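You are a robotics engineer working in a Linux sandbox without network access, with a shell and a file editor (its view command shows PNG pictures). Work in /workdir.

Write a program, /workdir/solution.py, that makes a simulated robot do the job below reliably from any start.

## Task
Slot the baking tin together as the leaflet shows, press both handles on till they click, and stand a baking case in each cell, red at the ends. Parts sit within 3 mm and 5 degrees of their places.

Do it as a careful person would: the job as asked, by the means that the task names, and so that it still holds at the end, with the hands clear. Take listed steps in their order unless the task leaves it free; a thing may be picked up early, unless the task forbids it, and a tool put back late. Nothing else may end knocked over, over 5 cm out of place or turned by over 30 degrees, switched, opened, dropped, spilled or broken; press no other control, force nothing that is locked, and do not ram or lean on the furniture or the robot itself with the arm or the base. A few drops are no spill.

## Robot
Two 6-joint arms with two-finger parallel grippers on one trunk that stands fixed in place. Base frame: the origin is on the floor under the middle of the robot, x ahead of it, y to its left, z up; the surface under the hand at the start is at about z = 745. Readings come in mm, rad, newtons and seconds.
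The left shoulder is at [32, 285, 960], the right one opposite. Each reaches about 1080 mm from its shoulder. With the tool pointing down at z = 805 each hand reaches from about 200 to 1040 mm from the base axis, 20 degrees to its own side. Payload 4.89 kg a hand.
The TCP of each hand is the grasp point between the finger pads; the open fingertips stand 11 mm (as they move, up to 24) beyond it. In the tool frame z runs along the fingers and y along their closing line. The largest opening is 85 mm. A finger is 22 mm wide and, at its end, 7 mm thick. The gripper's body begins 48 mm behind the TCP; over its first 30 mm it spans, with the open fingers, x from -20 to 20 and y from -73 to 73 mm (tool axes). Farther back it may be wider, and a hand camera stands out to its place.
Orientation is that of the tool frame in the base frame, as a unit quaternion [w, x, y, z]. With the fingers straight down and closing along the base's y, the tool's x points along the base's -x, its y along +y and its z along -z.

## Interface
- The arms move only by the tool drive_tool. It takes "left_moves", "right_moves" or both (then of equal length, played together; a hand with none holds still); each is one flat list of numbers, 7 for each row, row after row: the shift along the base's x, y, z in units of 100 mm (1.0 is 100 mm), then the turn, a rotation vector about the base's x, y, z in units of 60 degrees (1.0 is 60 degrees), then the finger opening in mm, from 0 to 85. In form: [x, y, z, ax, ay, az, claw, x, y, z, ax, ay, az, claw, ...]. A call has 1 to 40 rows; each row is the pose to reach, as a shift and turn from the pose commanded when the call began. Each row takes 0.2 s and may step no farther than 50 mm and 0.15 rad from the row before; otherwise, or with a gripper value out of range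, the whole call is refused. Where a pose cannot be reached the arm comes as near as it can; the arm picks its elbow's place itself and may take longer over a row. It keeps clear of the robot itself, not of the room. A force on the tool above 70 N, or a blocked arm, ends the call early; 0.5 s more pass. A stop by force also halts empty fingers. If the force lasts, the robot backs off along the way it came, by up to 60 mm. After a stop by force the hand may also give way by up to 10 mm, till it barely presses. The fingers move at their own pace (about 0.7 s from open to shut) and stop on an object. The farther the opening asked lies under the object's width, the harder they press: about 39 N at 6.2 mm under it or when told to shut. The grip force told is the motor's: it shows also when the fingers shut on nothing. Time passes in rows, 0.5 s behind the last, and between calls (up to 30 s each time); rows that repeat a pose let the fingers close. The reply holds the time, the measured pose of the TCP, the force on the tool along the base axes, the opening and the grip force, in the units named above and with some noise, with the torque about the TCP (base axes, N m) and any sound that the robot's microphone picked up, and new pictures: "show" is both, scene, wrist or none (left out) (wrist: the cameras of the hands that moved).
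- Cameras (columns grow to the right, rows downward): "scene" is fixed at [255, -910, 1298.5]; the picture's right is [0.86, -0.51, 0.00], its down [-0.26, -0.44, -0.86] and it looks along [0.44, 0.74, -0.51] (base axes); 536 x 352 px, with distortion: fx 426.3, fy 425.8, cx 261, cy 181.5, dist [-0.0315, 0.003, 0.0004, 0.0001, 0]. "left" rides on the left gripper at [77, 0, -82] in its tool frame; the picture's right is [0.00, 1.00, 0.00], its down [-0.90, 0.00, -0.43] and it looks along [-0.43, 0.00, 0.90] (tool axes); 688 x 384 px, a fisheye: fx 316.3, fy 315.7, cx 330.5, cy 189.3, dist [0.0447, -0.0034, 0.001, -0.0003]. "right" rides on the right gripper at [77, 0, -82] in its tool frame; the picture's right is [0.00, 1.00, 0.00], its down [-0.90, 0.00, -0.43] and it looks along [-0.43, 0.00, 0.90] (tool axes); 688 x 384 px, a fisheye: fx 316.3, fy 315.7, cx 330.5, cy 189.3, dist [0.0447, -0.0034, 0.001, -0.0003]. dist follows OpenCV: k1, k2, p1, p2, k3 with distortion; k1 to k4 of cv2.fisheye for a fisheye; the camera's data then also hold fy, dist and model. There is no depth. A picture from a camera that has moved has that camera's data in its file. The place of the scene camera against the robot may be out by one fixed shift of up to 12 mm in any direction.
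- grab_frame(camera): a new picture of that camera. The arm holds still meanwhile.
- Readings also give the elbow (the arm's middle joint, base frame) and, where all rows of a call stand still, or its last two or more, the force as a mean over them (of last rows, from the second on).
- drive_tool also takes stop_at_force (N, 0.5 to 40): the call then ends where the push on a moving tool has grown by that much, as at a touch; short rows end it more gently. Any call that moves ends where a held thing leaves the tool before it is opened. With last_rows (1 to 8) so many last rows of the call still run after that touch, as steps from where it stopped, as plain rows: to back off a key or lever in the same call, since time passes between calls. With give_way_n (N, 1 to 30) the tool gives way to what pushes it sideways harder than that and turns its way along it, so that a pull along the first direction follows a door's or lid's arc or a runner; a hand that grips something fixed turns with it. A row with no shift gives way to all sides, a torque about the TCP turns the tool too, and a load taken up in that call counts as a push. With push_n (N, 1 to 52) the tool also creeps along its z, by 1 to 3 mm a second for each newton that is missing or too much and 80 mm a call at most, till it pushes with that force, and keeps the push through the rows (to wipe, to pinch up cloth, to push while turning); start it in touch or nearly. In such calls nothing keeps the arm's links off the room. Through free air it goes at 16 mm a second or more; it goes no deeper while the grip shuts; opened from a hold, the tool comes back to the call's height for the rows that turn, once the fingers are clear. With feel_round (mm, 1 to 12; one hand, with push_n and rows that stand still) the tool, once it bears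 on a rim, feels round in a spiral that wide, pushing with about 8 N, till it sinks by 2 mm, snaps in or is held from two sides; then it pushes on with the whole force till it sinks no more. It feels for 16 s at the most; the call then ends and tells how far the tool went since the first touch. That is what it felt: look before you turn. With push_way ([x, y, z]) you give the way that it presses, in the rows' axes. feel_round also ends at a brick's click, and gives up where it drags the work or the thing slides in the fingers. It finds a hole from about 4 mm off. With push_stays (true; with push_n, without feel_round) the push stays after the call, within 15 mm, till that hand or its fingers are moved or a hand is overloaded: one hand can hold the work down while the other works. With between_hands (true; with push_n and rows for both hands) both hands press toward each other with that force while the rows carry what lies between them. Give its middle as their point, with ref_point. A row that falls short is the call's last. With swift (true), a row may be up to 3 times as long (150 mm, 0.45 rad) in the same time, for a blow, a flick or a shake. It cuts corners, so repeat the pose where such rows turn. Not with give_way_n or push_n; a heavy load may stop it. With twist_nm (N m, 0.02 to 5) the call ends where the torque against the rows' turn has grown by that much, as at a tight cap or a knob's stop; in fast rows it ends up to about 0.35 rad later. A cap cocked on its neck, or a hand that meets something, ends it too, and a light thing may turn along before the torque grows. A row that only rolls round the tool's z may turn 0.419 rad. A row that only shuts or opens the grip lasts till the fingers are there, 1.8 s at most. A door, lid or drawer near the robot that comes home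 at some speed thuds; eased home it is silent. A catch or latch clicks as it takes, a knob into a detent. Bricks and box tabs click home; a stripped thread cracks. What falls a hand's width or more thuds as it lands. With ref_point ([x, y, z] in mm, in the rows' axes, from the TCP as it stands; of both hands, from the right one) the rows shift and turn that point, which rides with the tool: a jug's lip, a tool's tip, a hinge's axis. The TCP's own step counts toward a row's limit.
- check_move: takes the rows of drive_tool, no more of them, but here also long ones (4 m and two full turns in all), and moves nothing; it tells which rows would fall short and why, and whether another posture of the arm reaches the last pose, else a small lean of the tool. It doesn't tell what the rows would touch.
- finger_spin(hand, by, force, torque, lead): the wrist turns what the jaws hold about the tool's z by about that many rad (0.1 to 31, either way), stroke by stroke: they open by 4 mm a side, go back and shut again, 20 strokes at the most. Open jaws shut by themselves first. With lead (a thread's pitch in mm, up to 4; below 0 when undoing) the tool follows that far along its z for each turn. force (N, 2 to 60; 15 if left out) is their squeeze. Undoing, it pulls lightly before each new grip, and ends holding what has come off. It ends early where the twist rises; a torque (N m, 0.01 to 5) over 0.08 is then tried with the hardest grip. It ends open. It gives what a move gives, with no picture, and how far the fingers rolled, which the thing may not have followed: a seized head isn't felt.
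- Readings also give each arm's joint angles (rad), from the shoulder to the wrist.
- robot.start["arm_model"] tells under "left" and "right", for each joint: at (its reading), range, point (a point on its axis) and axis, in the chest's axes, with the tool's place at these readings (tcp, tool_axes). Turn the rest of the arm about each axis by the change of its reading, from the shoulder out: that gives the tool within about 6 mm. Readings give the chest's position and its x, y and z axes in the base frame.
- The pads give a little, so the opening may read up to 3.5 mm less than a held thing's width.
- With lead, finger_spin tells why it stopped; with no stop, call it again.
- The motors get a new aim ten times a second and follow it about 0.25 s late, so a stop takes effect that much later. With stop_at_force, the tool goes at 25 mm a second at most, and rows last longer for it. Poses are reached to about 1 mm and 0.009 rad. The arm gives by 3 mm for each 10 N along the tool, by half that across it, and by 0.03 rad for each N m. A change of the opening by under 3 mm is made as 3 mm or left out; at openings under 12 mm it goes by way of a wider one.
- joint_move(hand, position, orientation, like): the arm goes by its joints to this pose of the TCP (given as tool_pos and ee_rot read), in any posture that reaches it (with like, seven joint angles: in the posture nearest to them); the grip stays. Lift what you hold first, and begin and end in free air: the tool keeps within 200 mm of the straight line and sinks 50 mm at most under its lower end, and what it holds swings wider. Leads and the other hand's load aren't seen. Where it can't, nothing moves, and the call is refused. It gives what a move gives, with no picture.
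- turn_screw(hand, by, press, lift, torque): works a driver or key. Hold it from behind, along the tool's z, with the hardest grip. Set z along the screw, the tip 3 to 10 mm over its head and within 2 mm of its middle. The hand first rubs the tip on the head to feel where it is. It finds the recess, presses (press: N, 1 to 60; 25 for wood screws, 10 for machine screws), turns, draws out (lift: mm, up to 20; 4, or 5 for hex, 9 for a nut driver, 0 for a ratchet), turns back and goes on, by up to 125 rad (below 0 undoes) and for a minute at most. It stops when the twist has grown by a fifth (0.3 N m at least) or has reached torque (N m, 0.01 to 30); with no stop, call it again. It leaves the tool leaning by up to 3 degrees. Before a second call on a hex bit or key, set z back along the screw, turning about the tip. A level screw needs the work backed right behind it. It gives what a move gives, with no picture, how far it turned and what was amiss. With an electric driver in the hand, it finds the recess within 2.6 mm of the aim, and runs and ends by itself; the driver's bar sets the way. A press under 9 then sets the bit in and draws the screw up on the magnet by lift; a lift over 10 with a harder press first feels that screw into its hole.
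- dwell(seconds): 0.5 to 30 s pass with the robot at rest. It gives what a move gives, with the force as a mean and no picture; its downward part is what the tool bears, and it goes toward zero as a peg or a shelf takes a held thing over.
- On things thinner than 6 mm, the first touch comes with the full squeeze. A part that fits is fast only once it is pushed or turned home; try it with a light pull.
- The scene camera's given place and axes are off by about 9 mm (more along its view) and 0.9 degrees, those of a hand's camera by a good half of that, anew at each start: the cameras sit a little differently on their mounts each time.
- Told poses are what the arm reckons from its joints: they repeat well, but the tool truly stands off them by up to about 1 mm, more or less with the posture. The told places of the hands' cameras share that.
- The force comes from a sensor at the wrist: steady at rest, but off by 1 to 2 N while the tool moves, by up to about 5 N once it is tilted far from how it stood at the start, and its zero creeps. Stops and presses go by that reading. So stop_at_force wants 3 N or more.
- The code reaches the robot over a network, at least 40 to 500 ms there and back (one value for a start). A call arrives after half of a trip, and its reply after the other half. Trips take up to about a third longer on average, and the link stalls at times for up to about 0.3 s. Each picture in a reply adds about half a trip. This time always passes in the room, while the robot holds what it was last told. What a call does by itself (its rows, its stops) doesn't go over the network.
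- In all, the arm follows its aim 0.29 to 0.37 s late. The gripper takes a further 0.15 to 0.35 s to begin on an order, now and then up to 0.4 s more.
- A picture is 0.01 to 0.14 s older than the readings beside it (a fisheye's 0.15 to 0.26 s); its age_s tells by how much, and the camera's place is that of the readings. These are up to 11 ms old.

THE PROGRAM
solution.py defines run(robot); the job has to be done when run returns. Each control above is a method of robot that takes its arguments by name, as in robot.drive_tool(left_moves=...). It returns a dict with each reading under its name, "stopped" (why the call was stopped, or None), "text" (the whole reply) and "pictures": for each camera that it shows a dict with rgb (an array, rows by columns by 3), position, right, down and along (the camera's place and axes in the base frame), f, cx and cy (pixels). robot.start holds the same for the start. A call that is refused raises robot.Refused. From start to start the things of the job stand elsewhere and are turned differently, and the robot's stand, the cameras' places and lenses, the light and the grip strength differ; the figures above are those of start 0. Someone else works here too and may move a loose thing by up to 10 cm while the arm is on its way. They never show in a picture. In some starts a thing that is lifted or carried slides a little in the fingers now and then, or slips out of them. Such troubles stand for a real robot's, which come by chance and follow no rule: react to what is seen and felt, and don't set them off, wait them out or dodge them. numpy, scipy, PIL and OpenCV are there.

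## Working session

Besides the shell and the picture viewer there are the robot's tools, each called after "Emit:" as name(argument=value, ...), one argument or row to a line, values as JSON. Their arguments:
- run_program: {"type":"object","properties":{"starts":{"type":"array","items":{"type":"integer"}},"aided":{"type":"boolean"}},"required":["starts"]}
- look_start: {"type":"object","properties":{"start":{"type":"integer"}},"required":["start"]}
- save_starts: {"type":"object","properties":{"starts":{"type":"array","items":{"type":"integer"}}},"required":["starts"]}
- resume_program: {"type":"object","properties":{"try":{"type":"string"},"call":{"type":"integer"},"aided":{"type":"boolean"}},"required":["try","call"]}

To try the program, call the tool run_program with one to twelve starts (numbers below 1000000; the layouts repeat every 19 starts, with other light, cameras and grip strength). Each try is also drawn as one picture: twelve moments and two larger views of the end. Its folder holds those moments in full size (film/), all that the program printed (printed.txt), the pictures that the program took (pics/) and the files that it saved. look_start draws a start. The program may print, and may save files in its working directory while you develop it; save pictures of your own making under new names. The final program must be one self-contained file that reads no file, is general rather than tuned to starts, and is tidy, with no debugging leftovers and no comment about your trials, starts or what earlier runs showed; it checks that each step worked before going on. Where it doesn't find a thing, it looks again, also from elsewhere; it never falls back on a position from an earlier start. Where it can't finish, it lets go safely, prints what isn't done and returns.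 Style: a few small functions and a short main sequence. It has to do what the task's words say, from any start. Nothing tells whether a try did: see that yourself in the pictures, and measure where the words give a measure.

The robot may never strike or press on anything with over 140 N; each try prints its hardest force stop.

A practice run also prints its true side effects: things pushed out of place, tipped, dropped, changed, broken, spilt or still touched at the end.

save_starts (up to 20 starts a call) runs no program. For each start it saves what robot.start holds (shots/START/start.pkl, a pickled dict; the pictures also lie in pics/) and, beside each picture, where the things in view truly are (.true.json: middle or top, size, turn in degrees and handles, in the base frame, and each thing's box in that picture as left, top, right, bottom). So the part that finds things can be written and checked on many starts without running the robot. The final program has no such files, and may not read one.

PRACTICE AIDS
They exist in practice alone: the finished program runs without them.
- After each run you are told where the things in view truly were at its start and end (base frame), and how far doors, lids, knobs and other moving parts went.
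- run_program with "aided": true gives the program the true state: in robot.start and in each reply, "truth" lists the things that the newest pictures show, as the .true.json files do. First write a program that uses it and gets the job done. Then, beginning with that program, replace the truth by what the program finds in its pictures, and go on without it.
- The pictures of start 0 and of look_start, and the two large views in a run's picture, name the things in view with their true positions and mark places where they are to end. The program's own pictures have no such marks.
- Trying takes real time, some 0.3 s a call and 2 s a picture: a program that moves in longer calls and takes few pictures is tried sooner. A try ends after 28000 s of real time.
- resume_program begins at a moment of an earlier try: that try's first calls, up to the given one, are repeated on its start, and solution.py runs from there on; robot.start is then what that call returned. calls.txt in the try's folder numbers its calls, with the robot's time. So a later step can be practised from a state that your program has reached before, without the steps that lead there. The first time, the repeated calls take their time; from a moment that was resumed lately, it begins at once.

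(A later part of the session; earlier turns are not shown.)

```bash
cd /workdir; ls; wc -l src/*; cat build.sh devtail.py
```

```text
ba.py
basic.py
build.sh
dev.py
devtail.py
geo.py
main1.py
montage.py
pics
runs
shots
solution.py
src
start0
tmp
   70 src/a_head.py
  160 src/b_models.py
  207 src/c_vision.py
  143 src/c_vision2.py
  144 src/d_hands.py
  177 src/e_bench.py
  316 src/f_task.py
 1217 total
#!/bin/bash
# build.sh [final]
cd /workdir
python3 - "$1" <<'P'
import glob,sys
s="\n\n".join(open(f).read().rstrip("\n")+"\n" for f in sorted(glob.glob("src/*.py")))
if sys.argv[1]!="final": s+=open("devtail.py").read()
open("solution.py","w").write(s); compile(s,"solution.py","exec"); print(len(s.splitlines()),"lines")
P


# ---- DEV ONLY
import pickle as _pickle, time as _time, traceback as _tb, json as _json, glob as _glob
_run = run
np.set_printoptions(precision=2, suppress=True, linewidth=160)
LOG = []
def ps(p): return '(%.1f %.1f %.1f y%.1f l%.1f)' % (*p[:3, 3], heading(p), lean(p))
_NOTES = []
def note(*a): _NOTES.append(' '.join(map(str, ['%3d' % (len(LOG) - 1), *[round(float(x), 2) if isinstance(x, (float, np.floating)) else x for x in a]])))
class _Spy:
    def __init__(self, robot):
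        self._r, self.start, self.Refused = robot, robot.start, robot.Refused
        LOG.append(('start', {}, robot.start))
    def __getattr__(self, name):
        f = getattr(self._r, name)
        def call(**kw):
            r = f(**kw); LOG.append((name, kw, r)); return r
        return call
def run(robot):
    global TRUTH
    TRUTH = robot.start.get('truth')
    t = _time.time()
    try:
        _run(_Spy(robot))
    except Exception:
        note(_tb.format_exc()); print(_tb.format_exc()[-200:])
    finally:
        open('notes.txt', 'w').write('\n'.join(_NOTES) + '\n')
        _pickle.dump(LOG, open('log.pkl', 'wb'))
        print('calls', len(LOG) - 1, 'real', round(_time.time() - t), 'cpu', round(_time.process_time()))
```

```bash
cd /workdir; cat src/a_head.py src/b_models.py
```

```text
"""Slot the divided baking tin together, press its handles on and fill its cells.

Every part is found by fitting a model of its edges to pictures from the hand cameras.
Lengths are in mm, poses are 4 x 4 matrices in the base frame unless a name says otherwise.
"""
from contextlib import suppress
from copy import copy
from dataclasses import dataclass, replace
from functools import reduce

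import cv2
import numpy as np
from scipy.optimize import least_squares
from scipy.spatial.transform import Rotation

inv, norm = np.linalg.inv, np.linalg.norm


class Trouble(Exception):
    """A step that did not work: what went wrong and, if a part got away, the pose it was last known in."""


# ---------------------------------------------------------------- poses

def shift(x=0.0, y=0.0, z=0.0):
    pose = np.eye(4)
    pose[:3, 3] = x, y, z
    return pose


def turn(axis, degrees):
    pose = np.eye(4)
    pose[:3, :3] = Rotation.from_euler(axis, degrees, degrees=True).as_matrix()
    return pose


def nudged(poses, steps):
    """Poses moved by steps: a shift and a rotation vector about their own origins, in base axes."""
    steps = np.asarray(steps, float)
    out = np.array(np.broadcast_to(poses, steps.shape[:-1] + (4, 4)))
    out[..., :3, :3] = Rotation.from_rotvec(steps[..., 3:]).as_matrix() @ out[..., :3, :3]
    out[..., :3, 3] += steps[..., :3]
    return out


def step_between(a, b):
    """The step that takes pose a to pose b."""
    return np.r_[b[:3, 3] - a[:3, 3], Rotation.from_matrix(b[:3, :3] @ a[:3, :3].T).as_rotvec()]


def carry(pose, points):
    return np.asarray(points, float) @ pose[:3, :3].T + pose[:3, 3]


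def heading(pose):
    return np.degrees(np.arctan2(pose[1, 0], pose[0, 0]))


def lean(pose):
    return np.degrees(np.arccos(np.clip(pose[2, 2], -1, 1)))


def upright(pose):
    return shift(*pose[:3, 3]) @ turn("z", heading(pose))


def grid(*axes):
    return np.stack(np.meshgrid(*axes, indexing="ij"), -1).reshape(-1, len(axes)).astype(float)


# ---------------------------------------------------------------- models of the parts

# edges: rows of a point, a direction, the normals of the two faces that meet there, of which one must
#        face the eye, and of three planes that must all face it (zero where there is no such limit)
# boxes: solid blocks that hide what lies behind them; body: points that show the part's colour
@dataclass(eq=False)
class Model:
    name: str
    colour: str
    edges: np.ndarray
    boxes: np.ndarray
    body: np.ndarray


FLOOR, PLATE_HEIGHT, POST_TOP, PEG_TOP = 3.0, 44.0, 47.0, 56.0
POST_X, POST_Y, PITCH = 120.0, 62.0, 58.0
CASE_WIDTH, CASE_FOOT, CASE_HEIGHT = 47.0, 39.0, 56.0
BAR, GRIP = (142.0, 14.0, 8.0), (79.0, 11.5, 22.6)


def prism(outline, low, high, taper=1.0, spacing=3.0):
    """Edge samples of an anticlockwise outline raised from low (scaled by taper) to high."""
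    top = np.c_[outline, np.full(len(outline), high)]
    foot = np.c_[np.multiply(outline, taper), np.full(len(outline), low)]
    sides = np.cross(np.roll(top, -1, 0) - top, top - foot)
    sides /= norm(sides, axis=1, keepdims=True)
    lines = []
    for i in range(len(top)):
        lines += [(top[i - 1], top[i], sides[i - 1], (0, 0, 1)),
                  (foot[i - 1], foot[i], sides[i - 1], (0, 0, -1)),
                  (foot[i], top[i], sides[i - 1], sides[i])]
    rows = []
    for a, b, one, other in lines:
        count = round(norm(b - a) / spacing)
        rows += [(a + (b - a) * (k + 0.5) / count, (b - a) / norm(b - a), one, other) for k in range(count)]
    return np.pad(np.array(rows, float), ((0, 0), (0, 3), (0, 0)))


def rectangle(x0, x1, y0, y1):
    return np.array([(x0, y0), (x1, y0), (x1, y1), (x0, y1)], float)


def moved_edges(edges, pose):
    out = edges @ pose[:3, :3].T
    out[:, 0] += pose[:3, 3]
    return out


def moved_boxes(boxes, pose):
    """Boxes under a pose that only mirrors them or turns them by right angles."""
    return np.sort(carry(pose, boxes), axis=1)


def base_model():
    """The tin's base; its origin lies on the table under its middle."""
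    post = [(114, 56), (114, 50), (118.1, 50), (118.1, 56), (121.9, 56), (121.9, 50), (128, 50),
            (128, 70), (108, 70), (108, 63.9), (114, 63.9), (114, 60.1), (108, 60.1), (108, 56)]
    ring = np.radians(np.arange(0, 360, 45))
    peg = np.c_[POST_X + 3 * np.cos(ring), POST_Y + 3 * np.sin(ring)]
    corner = np.concatenate([prism(post, FLOOR, POST_TOP), prism(peg, PEG_TOP - 1.5, PEG_TOP - 0.5)])
    blocks = np.array([[(114, 50, 0), (128, 70, POST_TOP)], [(108, 56, 0), (128, 70, POST_TOP)]])
    mirrors = [np.diag([sx, sy, 1, 1]) for sx, sy in grid((-1, 1), (-1, 1))]
    edges = [prism(rectangle(-136, 136, -78, 78), 0, FLOOR)] + [moved_edges(corner, m) for m in mirrors]
    boxes = [[[(-136, -78, 0), (136, 78, FLOOR)]]] + [moved_boxes(blocks, m) for m in mirrors]
    return Model("tin base", "grey", np.concatenate(edges), np.concatenate(boxes),
                 grid(np.linspace(-120, 120, 7), np.linspace(-66, 66, 4), [FLOOR]))


def plate_model(name, colour, length, top_notches, low_notches):
    """An upright plate along x; its origin is the middle of its lower edge."""
    end, high = length / 2, PLATE_HEIGHT
    notch = [(-3.9, 0), (-1.9, 2.5), (-1.9, 22), (1.9, 22), (1.9, 2.5), (3.9, 0)]
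    outline = [(-end, 0)] + [(x + u, v) for x in low_notches for u, v in notch] + [(end, 0)]
    outline += [(end, high - 1.5), (end - 1.5, high)]
    outline += [(x - u, high - v) for x in top_notches[::-1] for u, v in notch]
    outline += [(1.5 - end, high), (-end, high - 1.5)]
    return Model(name, colour, moved_edges(prism(outline, -1.5, 1.5), turn("x", 90)),
                 np.array([[(-end, -1.5, 0), (end, 1.5, high)]]),
                 grid(np.linspace(5 - end, end - 5, 8), [0], (12, 25, 35)))


def handle_model():
    """A handle along x; its origin is the middle of its underside."""
    (length, width, thick), (grip, narrow, high) = BAR, GRIP
    ring = np.radians(np.arange(0, -360, -45))
    edges = [prism(rectangle(-length / 2, length / 2, -width / 2, width / 2), 0, thick),
             prism(rectangle(-grip / 2, grip / 2, -narrow / 2, narrow / 2), thick, high)]
    for y in (-POST_Y, POST_Y):
        hole = prism(np.c_[y + 3.3 * np.cos(ring), 3.3 * np.sin(ring)], 0, thick)
        hole = hole[abs(hole[:, 1, 2]) < 0.5]
        hole[:, 2] = hole[:, 3]
        edges.append(hole)
    boxes = np.array([[(-length / 2, -width / 2, 0), (length / 2, width / 2, thick)],
                      [(-grip / 2, -narrow / 2, 0), (grip / 2, narrow / 2, high)]])
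    body = np.r_[grid(np.linspace(-67, 67, 12), (-3, 3), [4]), grid(np.linspace(-36, 36, 8), [0], (12, 18))]
    return Model("handle", "black", np.concatenate(edges), boxes, body)


def case_model(colour):
    """A hollow baking case with rounded corners; its origin is the middle of its foot."""
    half, taper = CASE_WIDTH / 2, CASE_FOOT / CASE_WIDTH
    quarters = [turn("z", angle) for angle in (0, 90, 180, 270)]
    outline = np.concatenate([carry(q, [(half, half - 3.5, 0), (half - 3.5, half, 0)])[:, :2] for q in quarters])
    outer = prism(outline, 0, CASE_HEIGHT, taper)
    rising = outer[:, 1, 2] > 0.5
    silhouettes = [outer[rising][:, rows] * np.c_[[1, 1, 1, 1, -1, 0, 0]] for rows in ([0, 1, 2, 2, 3, 5, 6], [0, 1, 3, 3, 2, 5, 6])]
    lip = prism(outline * (half - 1.1) / half, CASE_HEIGHT - 1, CASE_HEIGHT)
    floor = prism(outline * (taper - 0.04), 0, 1.2)
    floor = floor[floor[:, 3, 2] > 0.5]
    mouth = rectangle(1 - half, half - 1, 1 - half, half - 1)
    rays = np.c_[mouth, np.full(4, CASE_HEIGHT)] - floor[:, :1]
    floor[:, 2:] = np.cross(rays, np.roll(rays, -1, 1))[:, [0, 0, 1, 2, 3]]
    body = np.r_[grid((-15, 0, 15), (-15, 0, 15), [5]), grid((-19, 0, 19), (-19, 0, 19), (28, 52))]
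    return Model(colour + " baking case", colour, np.concatenate([outer[~rising], *silhouettes, lip[lip[:, 3, 2] > 0.5], floor]),
                 np.array([[(-19, -19, 1), (19, 19, 52)]], float), body)


def fingers_model():
    """The two pads of an open gripper, in the tool frame."""
    outline = [(-10.8, -26.4), (10.8, -26.4), (10.8, 7.5), (8.3, 10.8), (-8.3, 10.8), (-10.8, 7.5)]
    pad = moved_edges(prism(outline, 42.65, 49.4, spacing=1.5), turn("x", 90))
    pad = pad[(pad[:, 0, 0] < 10.7) | (pad[:, 0, 2] < 7.4)]
    return Model("fingers", "black", np.concatenate([pad, moved_edges(pad, np.diag([1, -1, 1, 1]))]),
                 np.zeros((0, 2, 3)), grid((-6, 6), (-43, 43), (-20, -8, 4)))


def joined(model, part, place):
    """The model with a part fixed to it."""
    return replace(model, edges=np.concatenate([model.edges, moved_edges(part.edges, place)]),
                   boxes=np.concatenate([model.boxes, moved_boxes(part.boxes, place)]))


FINGERS, BASE, HANDLE = fingers_model(), base_model(), handle_model()
CREAM_CASE, RED_CASE = case_model("cream"), case_model("red")
CROSSINGS = (-PITCH, 0, PITCH)
LONG_WALL = plate_model("long wall", "grey", 226, CROSSINGS, ())
SHORT_WALL = plate_model("short wall", "grey", 110, (0,), ())
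LONG_DIVIDER = plate_model("long divider", "gold", 260, CROSSINGS, (-POST_X, POST_X))
SHORT_DIVIDER = plate_model("short divider", "gold", 144, (), (-POST_Y, 0, POST_Y))


PLATES, CASES = (LONG_WALL, SHORT_WALL, LONG_DIVIDER, SHORT_DIVIDER), (CREAM_CASE, RED_CASE)

SEAT, ACROSS = 4.0, turn("z", 90)
STEPS = ([(LONG_WALL, shift(0, y, SEAT)) for y in (-POST_Y, POST_Y)]
         + [(SHORT_WALL, shift(x, 0, SEAT) @ ACROSS) for x in (-POST_X, POST_X)]
         + [(LONG_DIVIDER, shift(0, 0, SEAT))]
         + [(SHORT_DIVIDER, shift(x, 0, SEAT) @ ACROSS) for x in CROSSINGS]
         + [(HANDLE, shift(x, 0, SEAT + PLATE_HEIGHT) @ ACROSS) for x in (-POST_X, POST_X)]
         + [(CREAM_CASE, shift(x, y, SEAT)) for x, y in grid((-29, 29), (-31, 31))]
         + [(RED_CASE, shift(x, y, SEAT)) for x, y in grid((-87, 87), (-31, 31))])


def twins(model):
    """The turns that leave a part looking the same."""
    return [turn("z", angle) for angle in range(0, 360, 90 if model in CASES else 180)]


def middle(model, pose):
    return carry(pose, model.boxes[0].mean(0))
```

```bash
cd /workdir; cat src/c_vision.py src/c_vision2.py
```

```text
# ---------------------------------------------------------------- pictures

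def sample(image, pixels, how=cv2.INTER_LINEAR):
    """The image's values at any array of pixel places; zero outside of it."""
    flat = pixels.reshape(-1, 2).astype(np.float32)
    padded = np.resize(flat, (len(flat) // 1000 + 1, 1000, 2))
    values = cv2.remap(image, padded, None, how).reshape(-1, *image.shape[2:])
    return values[:len(flat)].reshape(pixels.shape[:-1] + image.shape[2:])


def hidden(eye, points, boxes, margin=0.3):
    """Which points lie behind or inside one of the boxes, shrunk by the margin."""
    rays = (points - eye)[:, None] + 1e-9
    a, b = (boxes[:, 0] + margin - eye) / rays, (boxes[:, 1] - margin - eye) / rays
    enter, leave = np.minimum(a, b).max(2), np.maximum(a, b).min(2)
    return ((enter < leave) & (enter < 1) & (leave > 0)).any(1)


def fingertip(gap):
    """How far the fingertips stand beyond the TCP at this opening."""
    return np.interp(gap, (0, 20, 40, 60, 85), (24, 23.7, 22, 18.5, 11))


def gripper_boxes(gap):
    """Blocks that cover the fingers and their links, in the tool frame."""
    tip, inner = fingertip(gap), gap / 2
    one = np.array([[(-11, inner, tip - 45), (11, inner + 8, tip)],
                    [(-11, inner, tip - 45), (11, inner + 13.3, tip - 6.5)],
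                    [(-14, inner - 4, tip - 60), (14, inner + 30, tip - 42)],
                    [(-20, max(inner - 22, 0), -90), (20, inner + 32, tip - 55)]])
    return np.concatenate([one, moved_boxes(one, np.diag([1, -1, 1, 1]))])


class View:
    """A picture from a hand camera at tool @ camera; the gripper is masked out if its opening is given."""

    def __init__(self, picture, tool, camera, gap, white):
        self.picture, self.tool, self.pose, self.gap, self.white = picture, tool, tool @ camera, gap, white
        tone = cv2.GaussianBlur(np.log(picture["rgb"].astype(np.float32) + 20), (0, 0), 0.6)
        tone = 2 * tone - tone.mean(2, keepdims=True)
        self.slopes = [cv2.Scharr(tone, -1, dx, 1 - dx) / 32 for dx in (1, 0)]
        self.clear = self.clear_mask()
        self.tinted = self.clear * (cv2.blur(picture["rgb"][..., 1], (3, 3)) < 240)    # not washed out by glare
        self.maps = {}

    def pixels(self, local):
        """Fisheye projection of points in the camera's frame."""
        p = self.picture
        radius = np.hypot(local[..., 0], local[..., 1]) + 1e-9
        angle = np.minimum(np.arctan2(radius, local[..., 2]), 1.5)
        scale = angle * np.polyval([*p["dist"][::-1], 1], angle * angle) / radius
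        return local[..., :2] * scale[..., None] * (p["f"], p["fy"]) + (p["cx"], p["cy"])

    def project(self, points):
        return self.pixels(carry(inv(self.pose), points))

    def clear_mask(self):
        """1 where the picture shows the room, 0 on the gripper and beyond the lens's circle."""
        mask = (cv2.blur(self.picture["rgb"].max(2), (5, 5)) > 4).astype(np.float32)
        mask[:, 60:-60] = 1
        for low, high in () if self.gap is None else gripper_boxes(self.gap):
            points = carry(self.tool, grid(*np.linspace(low, high, 4).T))
            cv2.fillConvexPoly(mask, cv2.convexHull(self.project(points).astype(np.int32)), 0)
        return cv2.erode(mask, np.ones((7, 7)), borderValue=0)

    def tints(self):
        """Log red over green and green over blue, less those of grey, and log brightness."""
        tone = np.log(cv2.GaussianBlur(self.picture["rgb"].astype(np.float32), (0, 0), 1) + 4)
        return tone[..., 0] - tone[..., 1] - self.white[0], tone[..., 1] - tone[..., 2] - self.white[1], tone[..., 1]

    def colour(self, name):
        """How well each pixel matches a named colour, from 0 to 1."""
        if name not in self.maps:
            rg, gb, light = self.tints()
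            margins = {"wood": (rg + gb - 0.18, rg + 0.02),
                       "grey": (0.22 - rg, 0.22 - gb, rg + 0.12, light - 3.0),
                       "black": (0.12 - rg, 0.12 - gb, (5.0 - light) / 4),
                       "gold": (gb - 0.36, gb - rg - 0.12),
                       "red": (rg - gb - 0.3, rg - 0.4),
                       "cream": (gb - 0.06, 0.19 - rg, gb - rg + 0.02, 0.36 - gb, light - 3.5)}[name]
            self.maps[name] = np.clip(0.5 + np.min(margins, 0) / 0.08, 0, 1) * self.tinted
        return self.maps[name]

    def without(self, model, pose):
        """The same picture with the edges of a known thing wiped out."""
        wiped, mask = copy(self), np.ones_like(self.clear)
        edges = self.visible_edges(model, pose)
        ends = self.project(carry(pose, edges[:, :1] + edges[:, 1:2] * [[-1.5], [1.5]]))
        cv2.polylines(mask, list(np.rint(ends).astype(np.int32)), False, 0, 3)
        wiped.slopes, wiped.maps = [slope * mask[..., None] for slope in self.slopes], {}
        return wiped

    def visible_edges(self, model, pose):
        eye = carry(inv(pose), self.pose[:3, 3])
        edges = model.edges[in_sight(model.edges, eye[None])[0]]
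        return edges[edges[:, 6].any(1) | ~hidden(eye, edges[:, 0], model.boxes)]

    def edge_field(self, blur):
        """Edge strength times the cosine and sine of twice the edge normal's angle, spread by blur pixels."""
        if blur not in self.maps:
            gx, gy = self.slopes
            field = np.dstack([(gx * gx - gy * gy).mean(2), 2 * (gx * gy).mean(2)])
            field *= (self.clear / ((gx * gx + gy * gy).mean(2) + 0.05 ** 2))[..., None]
            field = cv2.GaussianBlur(field, (0, 0), blur) * max(1, blur / 1.5)
            self.maps[blur] = field / np.maximum(1, norm(field, axis=2, keepdims=True))
        return self.maps[blur]


# ---------------------------------------------------------------- fitting a model to pictures

FLAT, UPRIGHT, FREE = [0, 1, 5], [0, 1, 2, 5], [0, 1, 2, 3, 4, 5]
COARSE, FINE = (5, 5, 3, 3, 3, 1.5, 1.5, 1, 1), (3, 3, 1.5, 1, 1)    # blurs in pixels
RANDOM = np.random.default_rng(0)


def reach_of(model):
    """How far the model's points move for a unit of each of a step's six numbers."""
    return np.r_[np.ones(3), np.full(3, norm(model.edges[:, 0], axis=1).mean())]


def in_sight(edges, eyes):
    """For each eye, which edges face it."""
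    normals = edges[:, 2:].transpose(1, 2, 0)
    front = eyes @ normals >= (normals * edges[:, 0].T).sum(1, keepdims=True)
    return front[:2].any(0) & front[2:].all(0)


def rate(views, model, poses, blur):
    """For each pose, how well the model's edges and colour agree with the pictures, from 0 to 1."""
    edges = model.edges[RANDOM.permutation(len(model.edges))[:240]]
    total = weight = 0
    for view in views:
        local = inv(view.pose) @ poses
        axes, origin = local[:, :3, :3].transpose(0, 2, 1), local[:, None, :3, 3]
        eye = -(axes @ local[:, :3, 3:])[..., 0]
        at = view.pixels(edges[:, 0] @ axes + origin)
        dx, dy = np.moveaxis(view.pixels((edges[:, 0] + edges[:, 1]) @ axes + origin) - at, -1, 0)
        field = sample(view.edge_field(blur), at)
        match = (field[..., 0] * (dy * dy - dx * dx) - field[..., 1] * 2 * dx * dy) / (dx * dx + dy * dy + 1e-6)
        seen = in_sight(edges, eye) * sample(view.clear, at)
        inside = view.pixels(model.body @ axes + origin)
        colour = sample(view.colour(model.colour), inside).sum(1) / (sample(view.tinted, inside).sum(1) + 1)
        total += (match * seen).sum(1) * 0.7 + colour * seen.sum(1) * 0.3
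        weight += seen.sum(1)
    return total / (weight + 20)


def search(views, model, seeds, free, blurs, width=30):
    """Climb from so many of the best seeds while the edges are sharpened; the poses found, best first."""
    def rated(poses, blur):
        return np.concatenate([rate(views, model, poses[i:i + 500], blur) for i in range(0, len(poses), 500)])

    poses = np.asarray(seeds)
    scores, spread = rated(poses, blurs[0]), np.isin(range(6), free) / reach_of(model)
    for count, blur in zip(np.geomspace(width, 8, len(blurs)).astype(int), blurs):
        poses = poses[np.argsort(-scores)[:count]]
        steps = RANDOM.normal(0, 0.7 * blur, (len(poses), max(400 // len(poses), 14), 6)) * spread
        steps[:, 0] = 0
        trials = nudged(np.repeat(poses, steps.shape[1], 0), steps.reshape(-1, 6))
        scores = rated(trials, blur).reshape(len(poses), -1)
        poses = trials.reshape(len(poses), -1, 4, 4)[np.arange(len(poses)), scores.argmax(1)]
        scores = scores.max(1)
    return poses[np.argsort(-scores)]


def edge_offsets(view, model, pose, span, screens):
    """For the model's edge samples in sight: how far along its normal the nearest edge in the
    picture lies (pixels), that edge's weight, and how each of a step's numbers moves the sample."""
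    edges = view.visible_edges(model, pose)
    points = carry(pose, edges[:, 0])
    at = view.project(points)
    along = view.project(carry(pose, edges[:, 0] + edges[:, 1])) - at
    keep = (sample(view.clear, at) > 0.9) & (norm(along, axis=1) > 0.2)
    keep &= sample(view.tinted, at[:, None] + grid((-2, 2), (-2, 2))).any(1)
    for frame, boxes in screens:
        keep &= ~hidden(carry(inv(frame), view.pose[:3, 3]), carry(inv(frame), points), boxes, -1.0)
    points, at, along = points[keep], at[keep], along[keep] / norm(along[keep], axis=1, keepdims=True)
    normal = along[:, ::-1] * (1, -1)
    ticks = np.arange(-span - 1, span + 1.1, 0.5)
    strip = (at[:, None] + ticks[:, None] * normal[:, None])[None] + np.multiply.outer((-1, 0, 1), along)[:, :, None]
    gx, gy = (sample(slope, strip, cv2.INTER_CUBIC).mean(0) for slope in view.slopes)
    across = norm(gx * normal[:, None, :1] + gy * normal[:, None, 1:], axis=2)
    askew = norm(gx * along[:, None, :1] + gy * along[:, None, 1:], axis=2)
    before, mid, after = across[:, :-2], across[:, 1:-1], across[:, 2:]
    offsets = ticks[1:-1] + 0.25 * (before - after) / np.minimum(before - 2 * mid + after, -1e-9)
    strength = np.maximum(mid - askew[:, 1:-1], 0) ** 2
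    weights = (mid >= before) & (mid > after)
    weights = weights * strength / (strength + 0.05 ** 2)
    best = (np.arange(len(at)), (weights / (1 + (2 * offsets / span) ** 2)).argmax(1))
    moves = np.stack([((view.project(points + axis) - at) * normal).sum(1) for axis in np.eye(3)], 1)
    return np.clip(offsets[best], -span, span), weights[best], np.c_[moves, np.cross(points - pose[:3, 3], moves)]


def refine(views, model, pose, free, screens=()):
    """Fit the pose to a fraction of a pixel; also gives the share of the edges in sight that were found."""
    damping = np.diag(0.05 * reach_of(model)[free] ** 2)
    for span in (4, 3, 2, 2):
        offsets, weights, moves = map(np.concatenate, zip(*(edge_offsets(v, model, pose, span, screens) for v in views)))
        moves, step = moves[:, free], np.zeros(6)
        for _ in range(6):
            misses = offsets - moves @ step[free]
            trust = weights / (1 + (misses / (0.3 * span)) ** 2) ** 2
            step[free] = np.linalg.solve(moves.T * trust @ moves + damping, moves.T @ (trust * offsets))
        pose = nudged(pose, step)
    return pose, (weights * (abs(misses) < 1)).sum() / (len(weights) + 10)


# ---------------------------------------------------------------- finding things on the table

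TABLE, BOARD, CELL = 745.0, 10.0, 3.0
PLAN = np.stack(np.meshgrid(np.arange(240, 930, CELL), np.arange(-720, 720, CELL), indexing="ij"), -1)


def edge_plan(views, height):
    """A map of the edges that all views agree on at that height; a value's phase is twice the edge's heading."""
    points = np.dstack([PLAN, np.full(PLAN.shape[:2], height)])
    total = weight = 0
    for view in views:
        at = view.project(points)
        ahead = np.gradient(at, axis=0) @ (1, 1j)
        seen = sample(view.clear, at) * abs(ahead) ** 2
        total += seen * -(sample(view.edge_field(1), at) @ (1, -1j)) * (ahead / abs(ahead)) ** 2
        weight += seen
    return total / (weight + 1)


def footprints(plan, size, count, z):
    """The places and headings where the outline of a rectangle best fits the map, as (score, pose)."""
    half = np.divide(size, 2)
    radius = int(norm(half + 15) / CELL) + 1
    ticks = np.arange(-radius, radius + 1) * CELL
    best, angles = np.zeros(plan.shape), np.zeros(plan.shape)
    for angle in np.arange(-90, 90, min(10, 400 / size[0])):
        beyond = abs(grid(ticks, ticks) @ turn("z", angle)[:2, :2]) - half
        sides = np.exp(-beyond[:, ::-1] ** 2 / 8) * np.select([beyond < 0, beyond < 15], [1, -0.4])
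        kernel = (sides @ (1, -1)).reshape(len(ticks), -1) / sides.clip(0).sum()
        match = cv2.filter2D((plan * np.exp(-2j * np.radians(angle))).real, -1, kernel, borderType=cv2.BORDER_CONSTANT)
        angles[match > best] = angle
        best = np.maximum(best, match)
    found = []
    for _ in range(count):
        index = np.unravel_index(best.argmax(), best.shape)
        found.append((best[index], shift(*PLAN[index], z) @ turn("z", angles[index])))
        best[(abs((PLAN - PLAN[index]) @ found[-1][1][:2, :2]) < np.maximum(half, 12)).all(2)] = 0
    return found


def fit(views, model, seeds, free, screens=(), blurs=COARSE, width=30):
    """The best pose near the seeds, and the share of its edges that were found."""
    fits = [refine(views, model, pose, free, screens) for pose in search(views, model, seeds, free, blurs, width)[:3]]
    poses, shares = map(np.array, zip(*fits))
    return fits[np.argmax(shares + 2 * rate(views, model, poses, 1))]


def fitted_camera(views, base_poses, fingers_seen):
    """The camera's place on the tool, and the base's pose, that best explain several views."""
    points, pads = BASE.edges[::25, 0], FINGERS.edges[::8, 0]
    seen = [view.project(carry(pose, points)) for view, pose in zip(views, base_poses)]
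    first, pads_at = inv(views[0].tool) @ views[0].pose, views[0].pixels(carry(fingers_seen, pads))

    def poses(x):
        return nudged(first, x[:6]), nudged(upright(base_poses[0]), np.r_[x[6:9], 0, 0, x[9]])

    def misses(x):
        camera, base = poses(x)
        rows = [view.pixels(carry(inv(view.tool @ camera) @ base, points)) - at for view, at in zip(views, seen)]
        return np.r_[np.ravel(rows), 2 * np.ravel(views[0].pixels(carry(inv(camera), pads)) - pads_at)]

    result = least_squares(misses, np.zeros(10), loss="soft_l1", x_scale="jac")
    return *poses(result.x), np.median(abs(result.fun))


def nearest(views, model, pose, count=4):
    """The views that show most of the model."""
    points = carry(pose, model.body)
    shown = [sample(v.clear, v.project(points)).mean() / norm(v.pose[:3, 3] - pose[:3, 3]) ** 2 for v in views]
    return [views[i] for i in np.argsort(shown)[::-1][:count] if shown[i] > 0] or views[:1]


def resting(model, rest):
    """The model turned by rest, set down on z = 0 round the origin; also its footprint and that outline's height."""
    edges = moved_edges(model.edges, rest)
    low, high = edges[:, 0].min(0), edges[:, 0].max(0)
    rim = (edges[:, 2:4, 2].max(1) > 0.9) & (abs(edges[:, 1, 2]) < 0.2) & ~edges[:, 6].any(1)
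    return shift(*(-(low + high)[:2] / 2), -low[2]) @ rest, (high - low)[:2], np.median(edges[rim, 0, 2]) - low[2]


def share_of(views, colour, points):
    """How many of the points show that colour."""
    at = [view.project(points) for view in views]
    shown = sum(sample(view.colour(colour), pixels).sum() for view, pixels in zip(views, at))
    return shown / (sum(sample(view.tinted, pixels).sum() for view, pixels in zip(views, at)) + 1)


def loose_fit(views, model, seeds, screens=(), may_tip=True):
    """The pose near the seeds and how sure it is; the part counts as tipped only if that fits clearly better."""
    pose, share = fit(views, model, seeds, UPRIGHT, screens)
    tipped = fit(views, model, seeds, FREE, screens) if may_tip else (pose, share)
    if tipped[1] > share + (0.06 if model in PLATES else 0.02):
        pose, share = tipped
    return pose, share * min(1, share_of(views, model.colour, carry(pose, model.body)) + 0.35)


def find(views, model, rests, heights, count):
    """Where the views show the model resting in one of these ways at one of these heights, as (pose, share)."""
    found = []
    for rest in rests:
        rest, size, rim = resting(model, rest)
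        for _, spot in (item for z in heights for item in footprints(edge_plan(views, z + rim), size, count, z)):
            seeds = [spot @ twin @ rest for twin in twins(model)]
            near = nearest(views, model, seeds[0])
            around = carry(spot, grid((-1, 0, 1), (-1, 0, 1), [0]) * np.r_[size / 2 + 35, 0])
            if share_of(near, model.colour, carry(seeds[0], model.body)) > 0.3 and share_of(near, "wood", around) > 0.5:
                found.append(loose_fit(near, model, seeds, may_tip=model in (HANDLE, *CASES)))
    return sorted(found, key=lambda item: -item[1])


def turned_over(model, pose):
    """Seeds round the pose for the ways up that are easily taken for one another."""
    centre = shift(*model.boxes[0].mean(0))
    turns = [turn("x", angle) for angle in ((0, 180) if model in PLATES else (0, 90, 180, 270))]
    turns += [turn("y", angle) for angle in (90, 270) if model in CASES]
    return [pose @ centre @ shift(x) @ way @ inv(centre) for way in turns for x in range(-18, 19, 6)]


def scattered(model, point, count=40000):
    """Random poses in which a dropped part may have come to rest round a point of the table."""
    angles = RANDOM.normal(0, (28, 14, 0), (count, 3)) * (RANDOM.random((count, 1)) < 0.6)
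    angles += np.c_[RANDOM.choice((0, 90), count), np.zeros(count), RANDOM.uniform(0, 360, count)]
    poses = np.tile(np.eye(4), (count, 1, 1))
    poses[:, :3, :3] = Rotation.from_euler("xyz", angles, degrees=True).as_matrix()
    corners = grid(*model.boxes[0].T) @ poses[:, :3, :3].transpose(0, 2, 1)
    lifts = RANDOM.random(count) * RANDOM.choice((14, 14, 58), count) - corners[..., 2].min(1)
    poses[:, :3, 3] = point + np.c_[RANDOM.normal(0, 55, (count, 2)) - corners.mean(1)[:, :2], lifts]
    return poses


def find_fallen(views, model, point, screens):
    """Where the views show the model in any pose round the point, as (pose, share), best first."""
    found = []
    for _ in range(4):
        pose, share = fit(views, model, scattered(model, point), FREE, screens, (5, 5) + COARSE, 400)
        pose, share = fit(views, model, turned_over(model, pose), FREE, screens, FINE)
        colour = share_of(views, model.colour, carry(pose, model.body))
        away = norm(middle(model, pose)[:2] - point[:2])
        note("  fallen", ps(pose), middle(model, pose), share, colour, away)
        if share > 0.36 and colour > 0.45 and away < 150 and carry(pose, model.edges[:, 0])[:, 2].min() > point[2] - 5:
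            found.append((pose, share - away / 1000))
        views = [view.without(model, pose) for view in views]
    return sorted(found, key=lambda item: -item[1])
```

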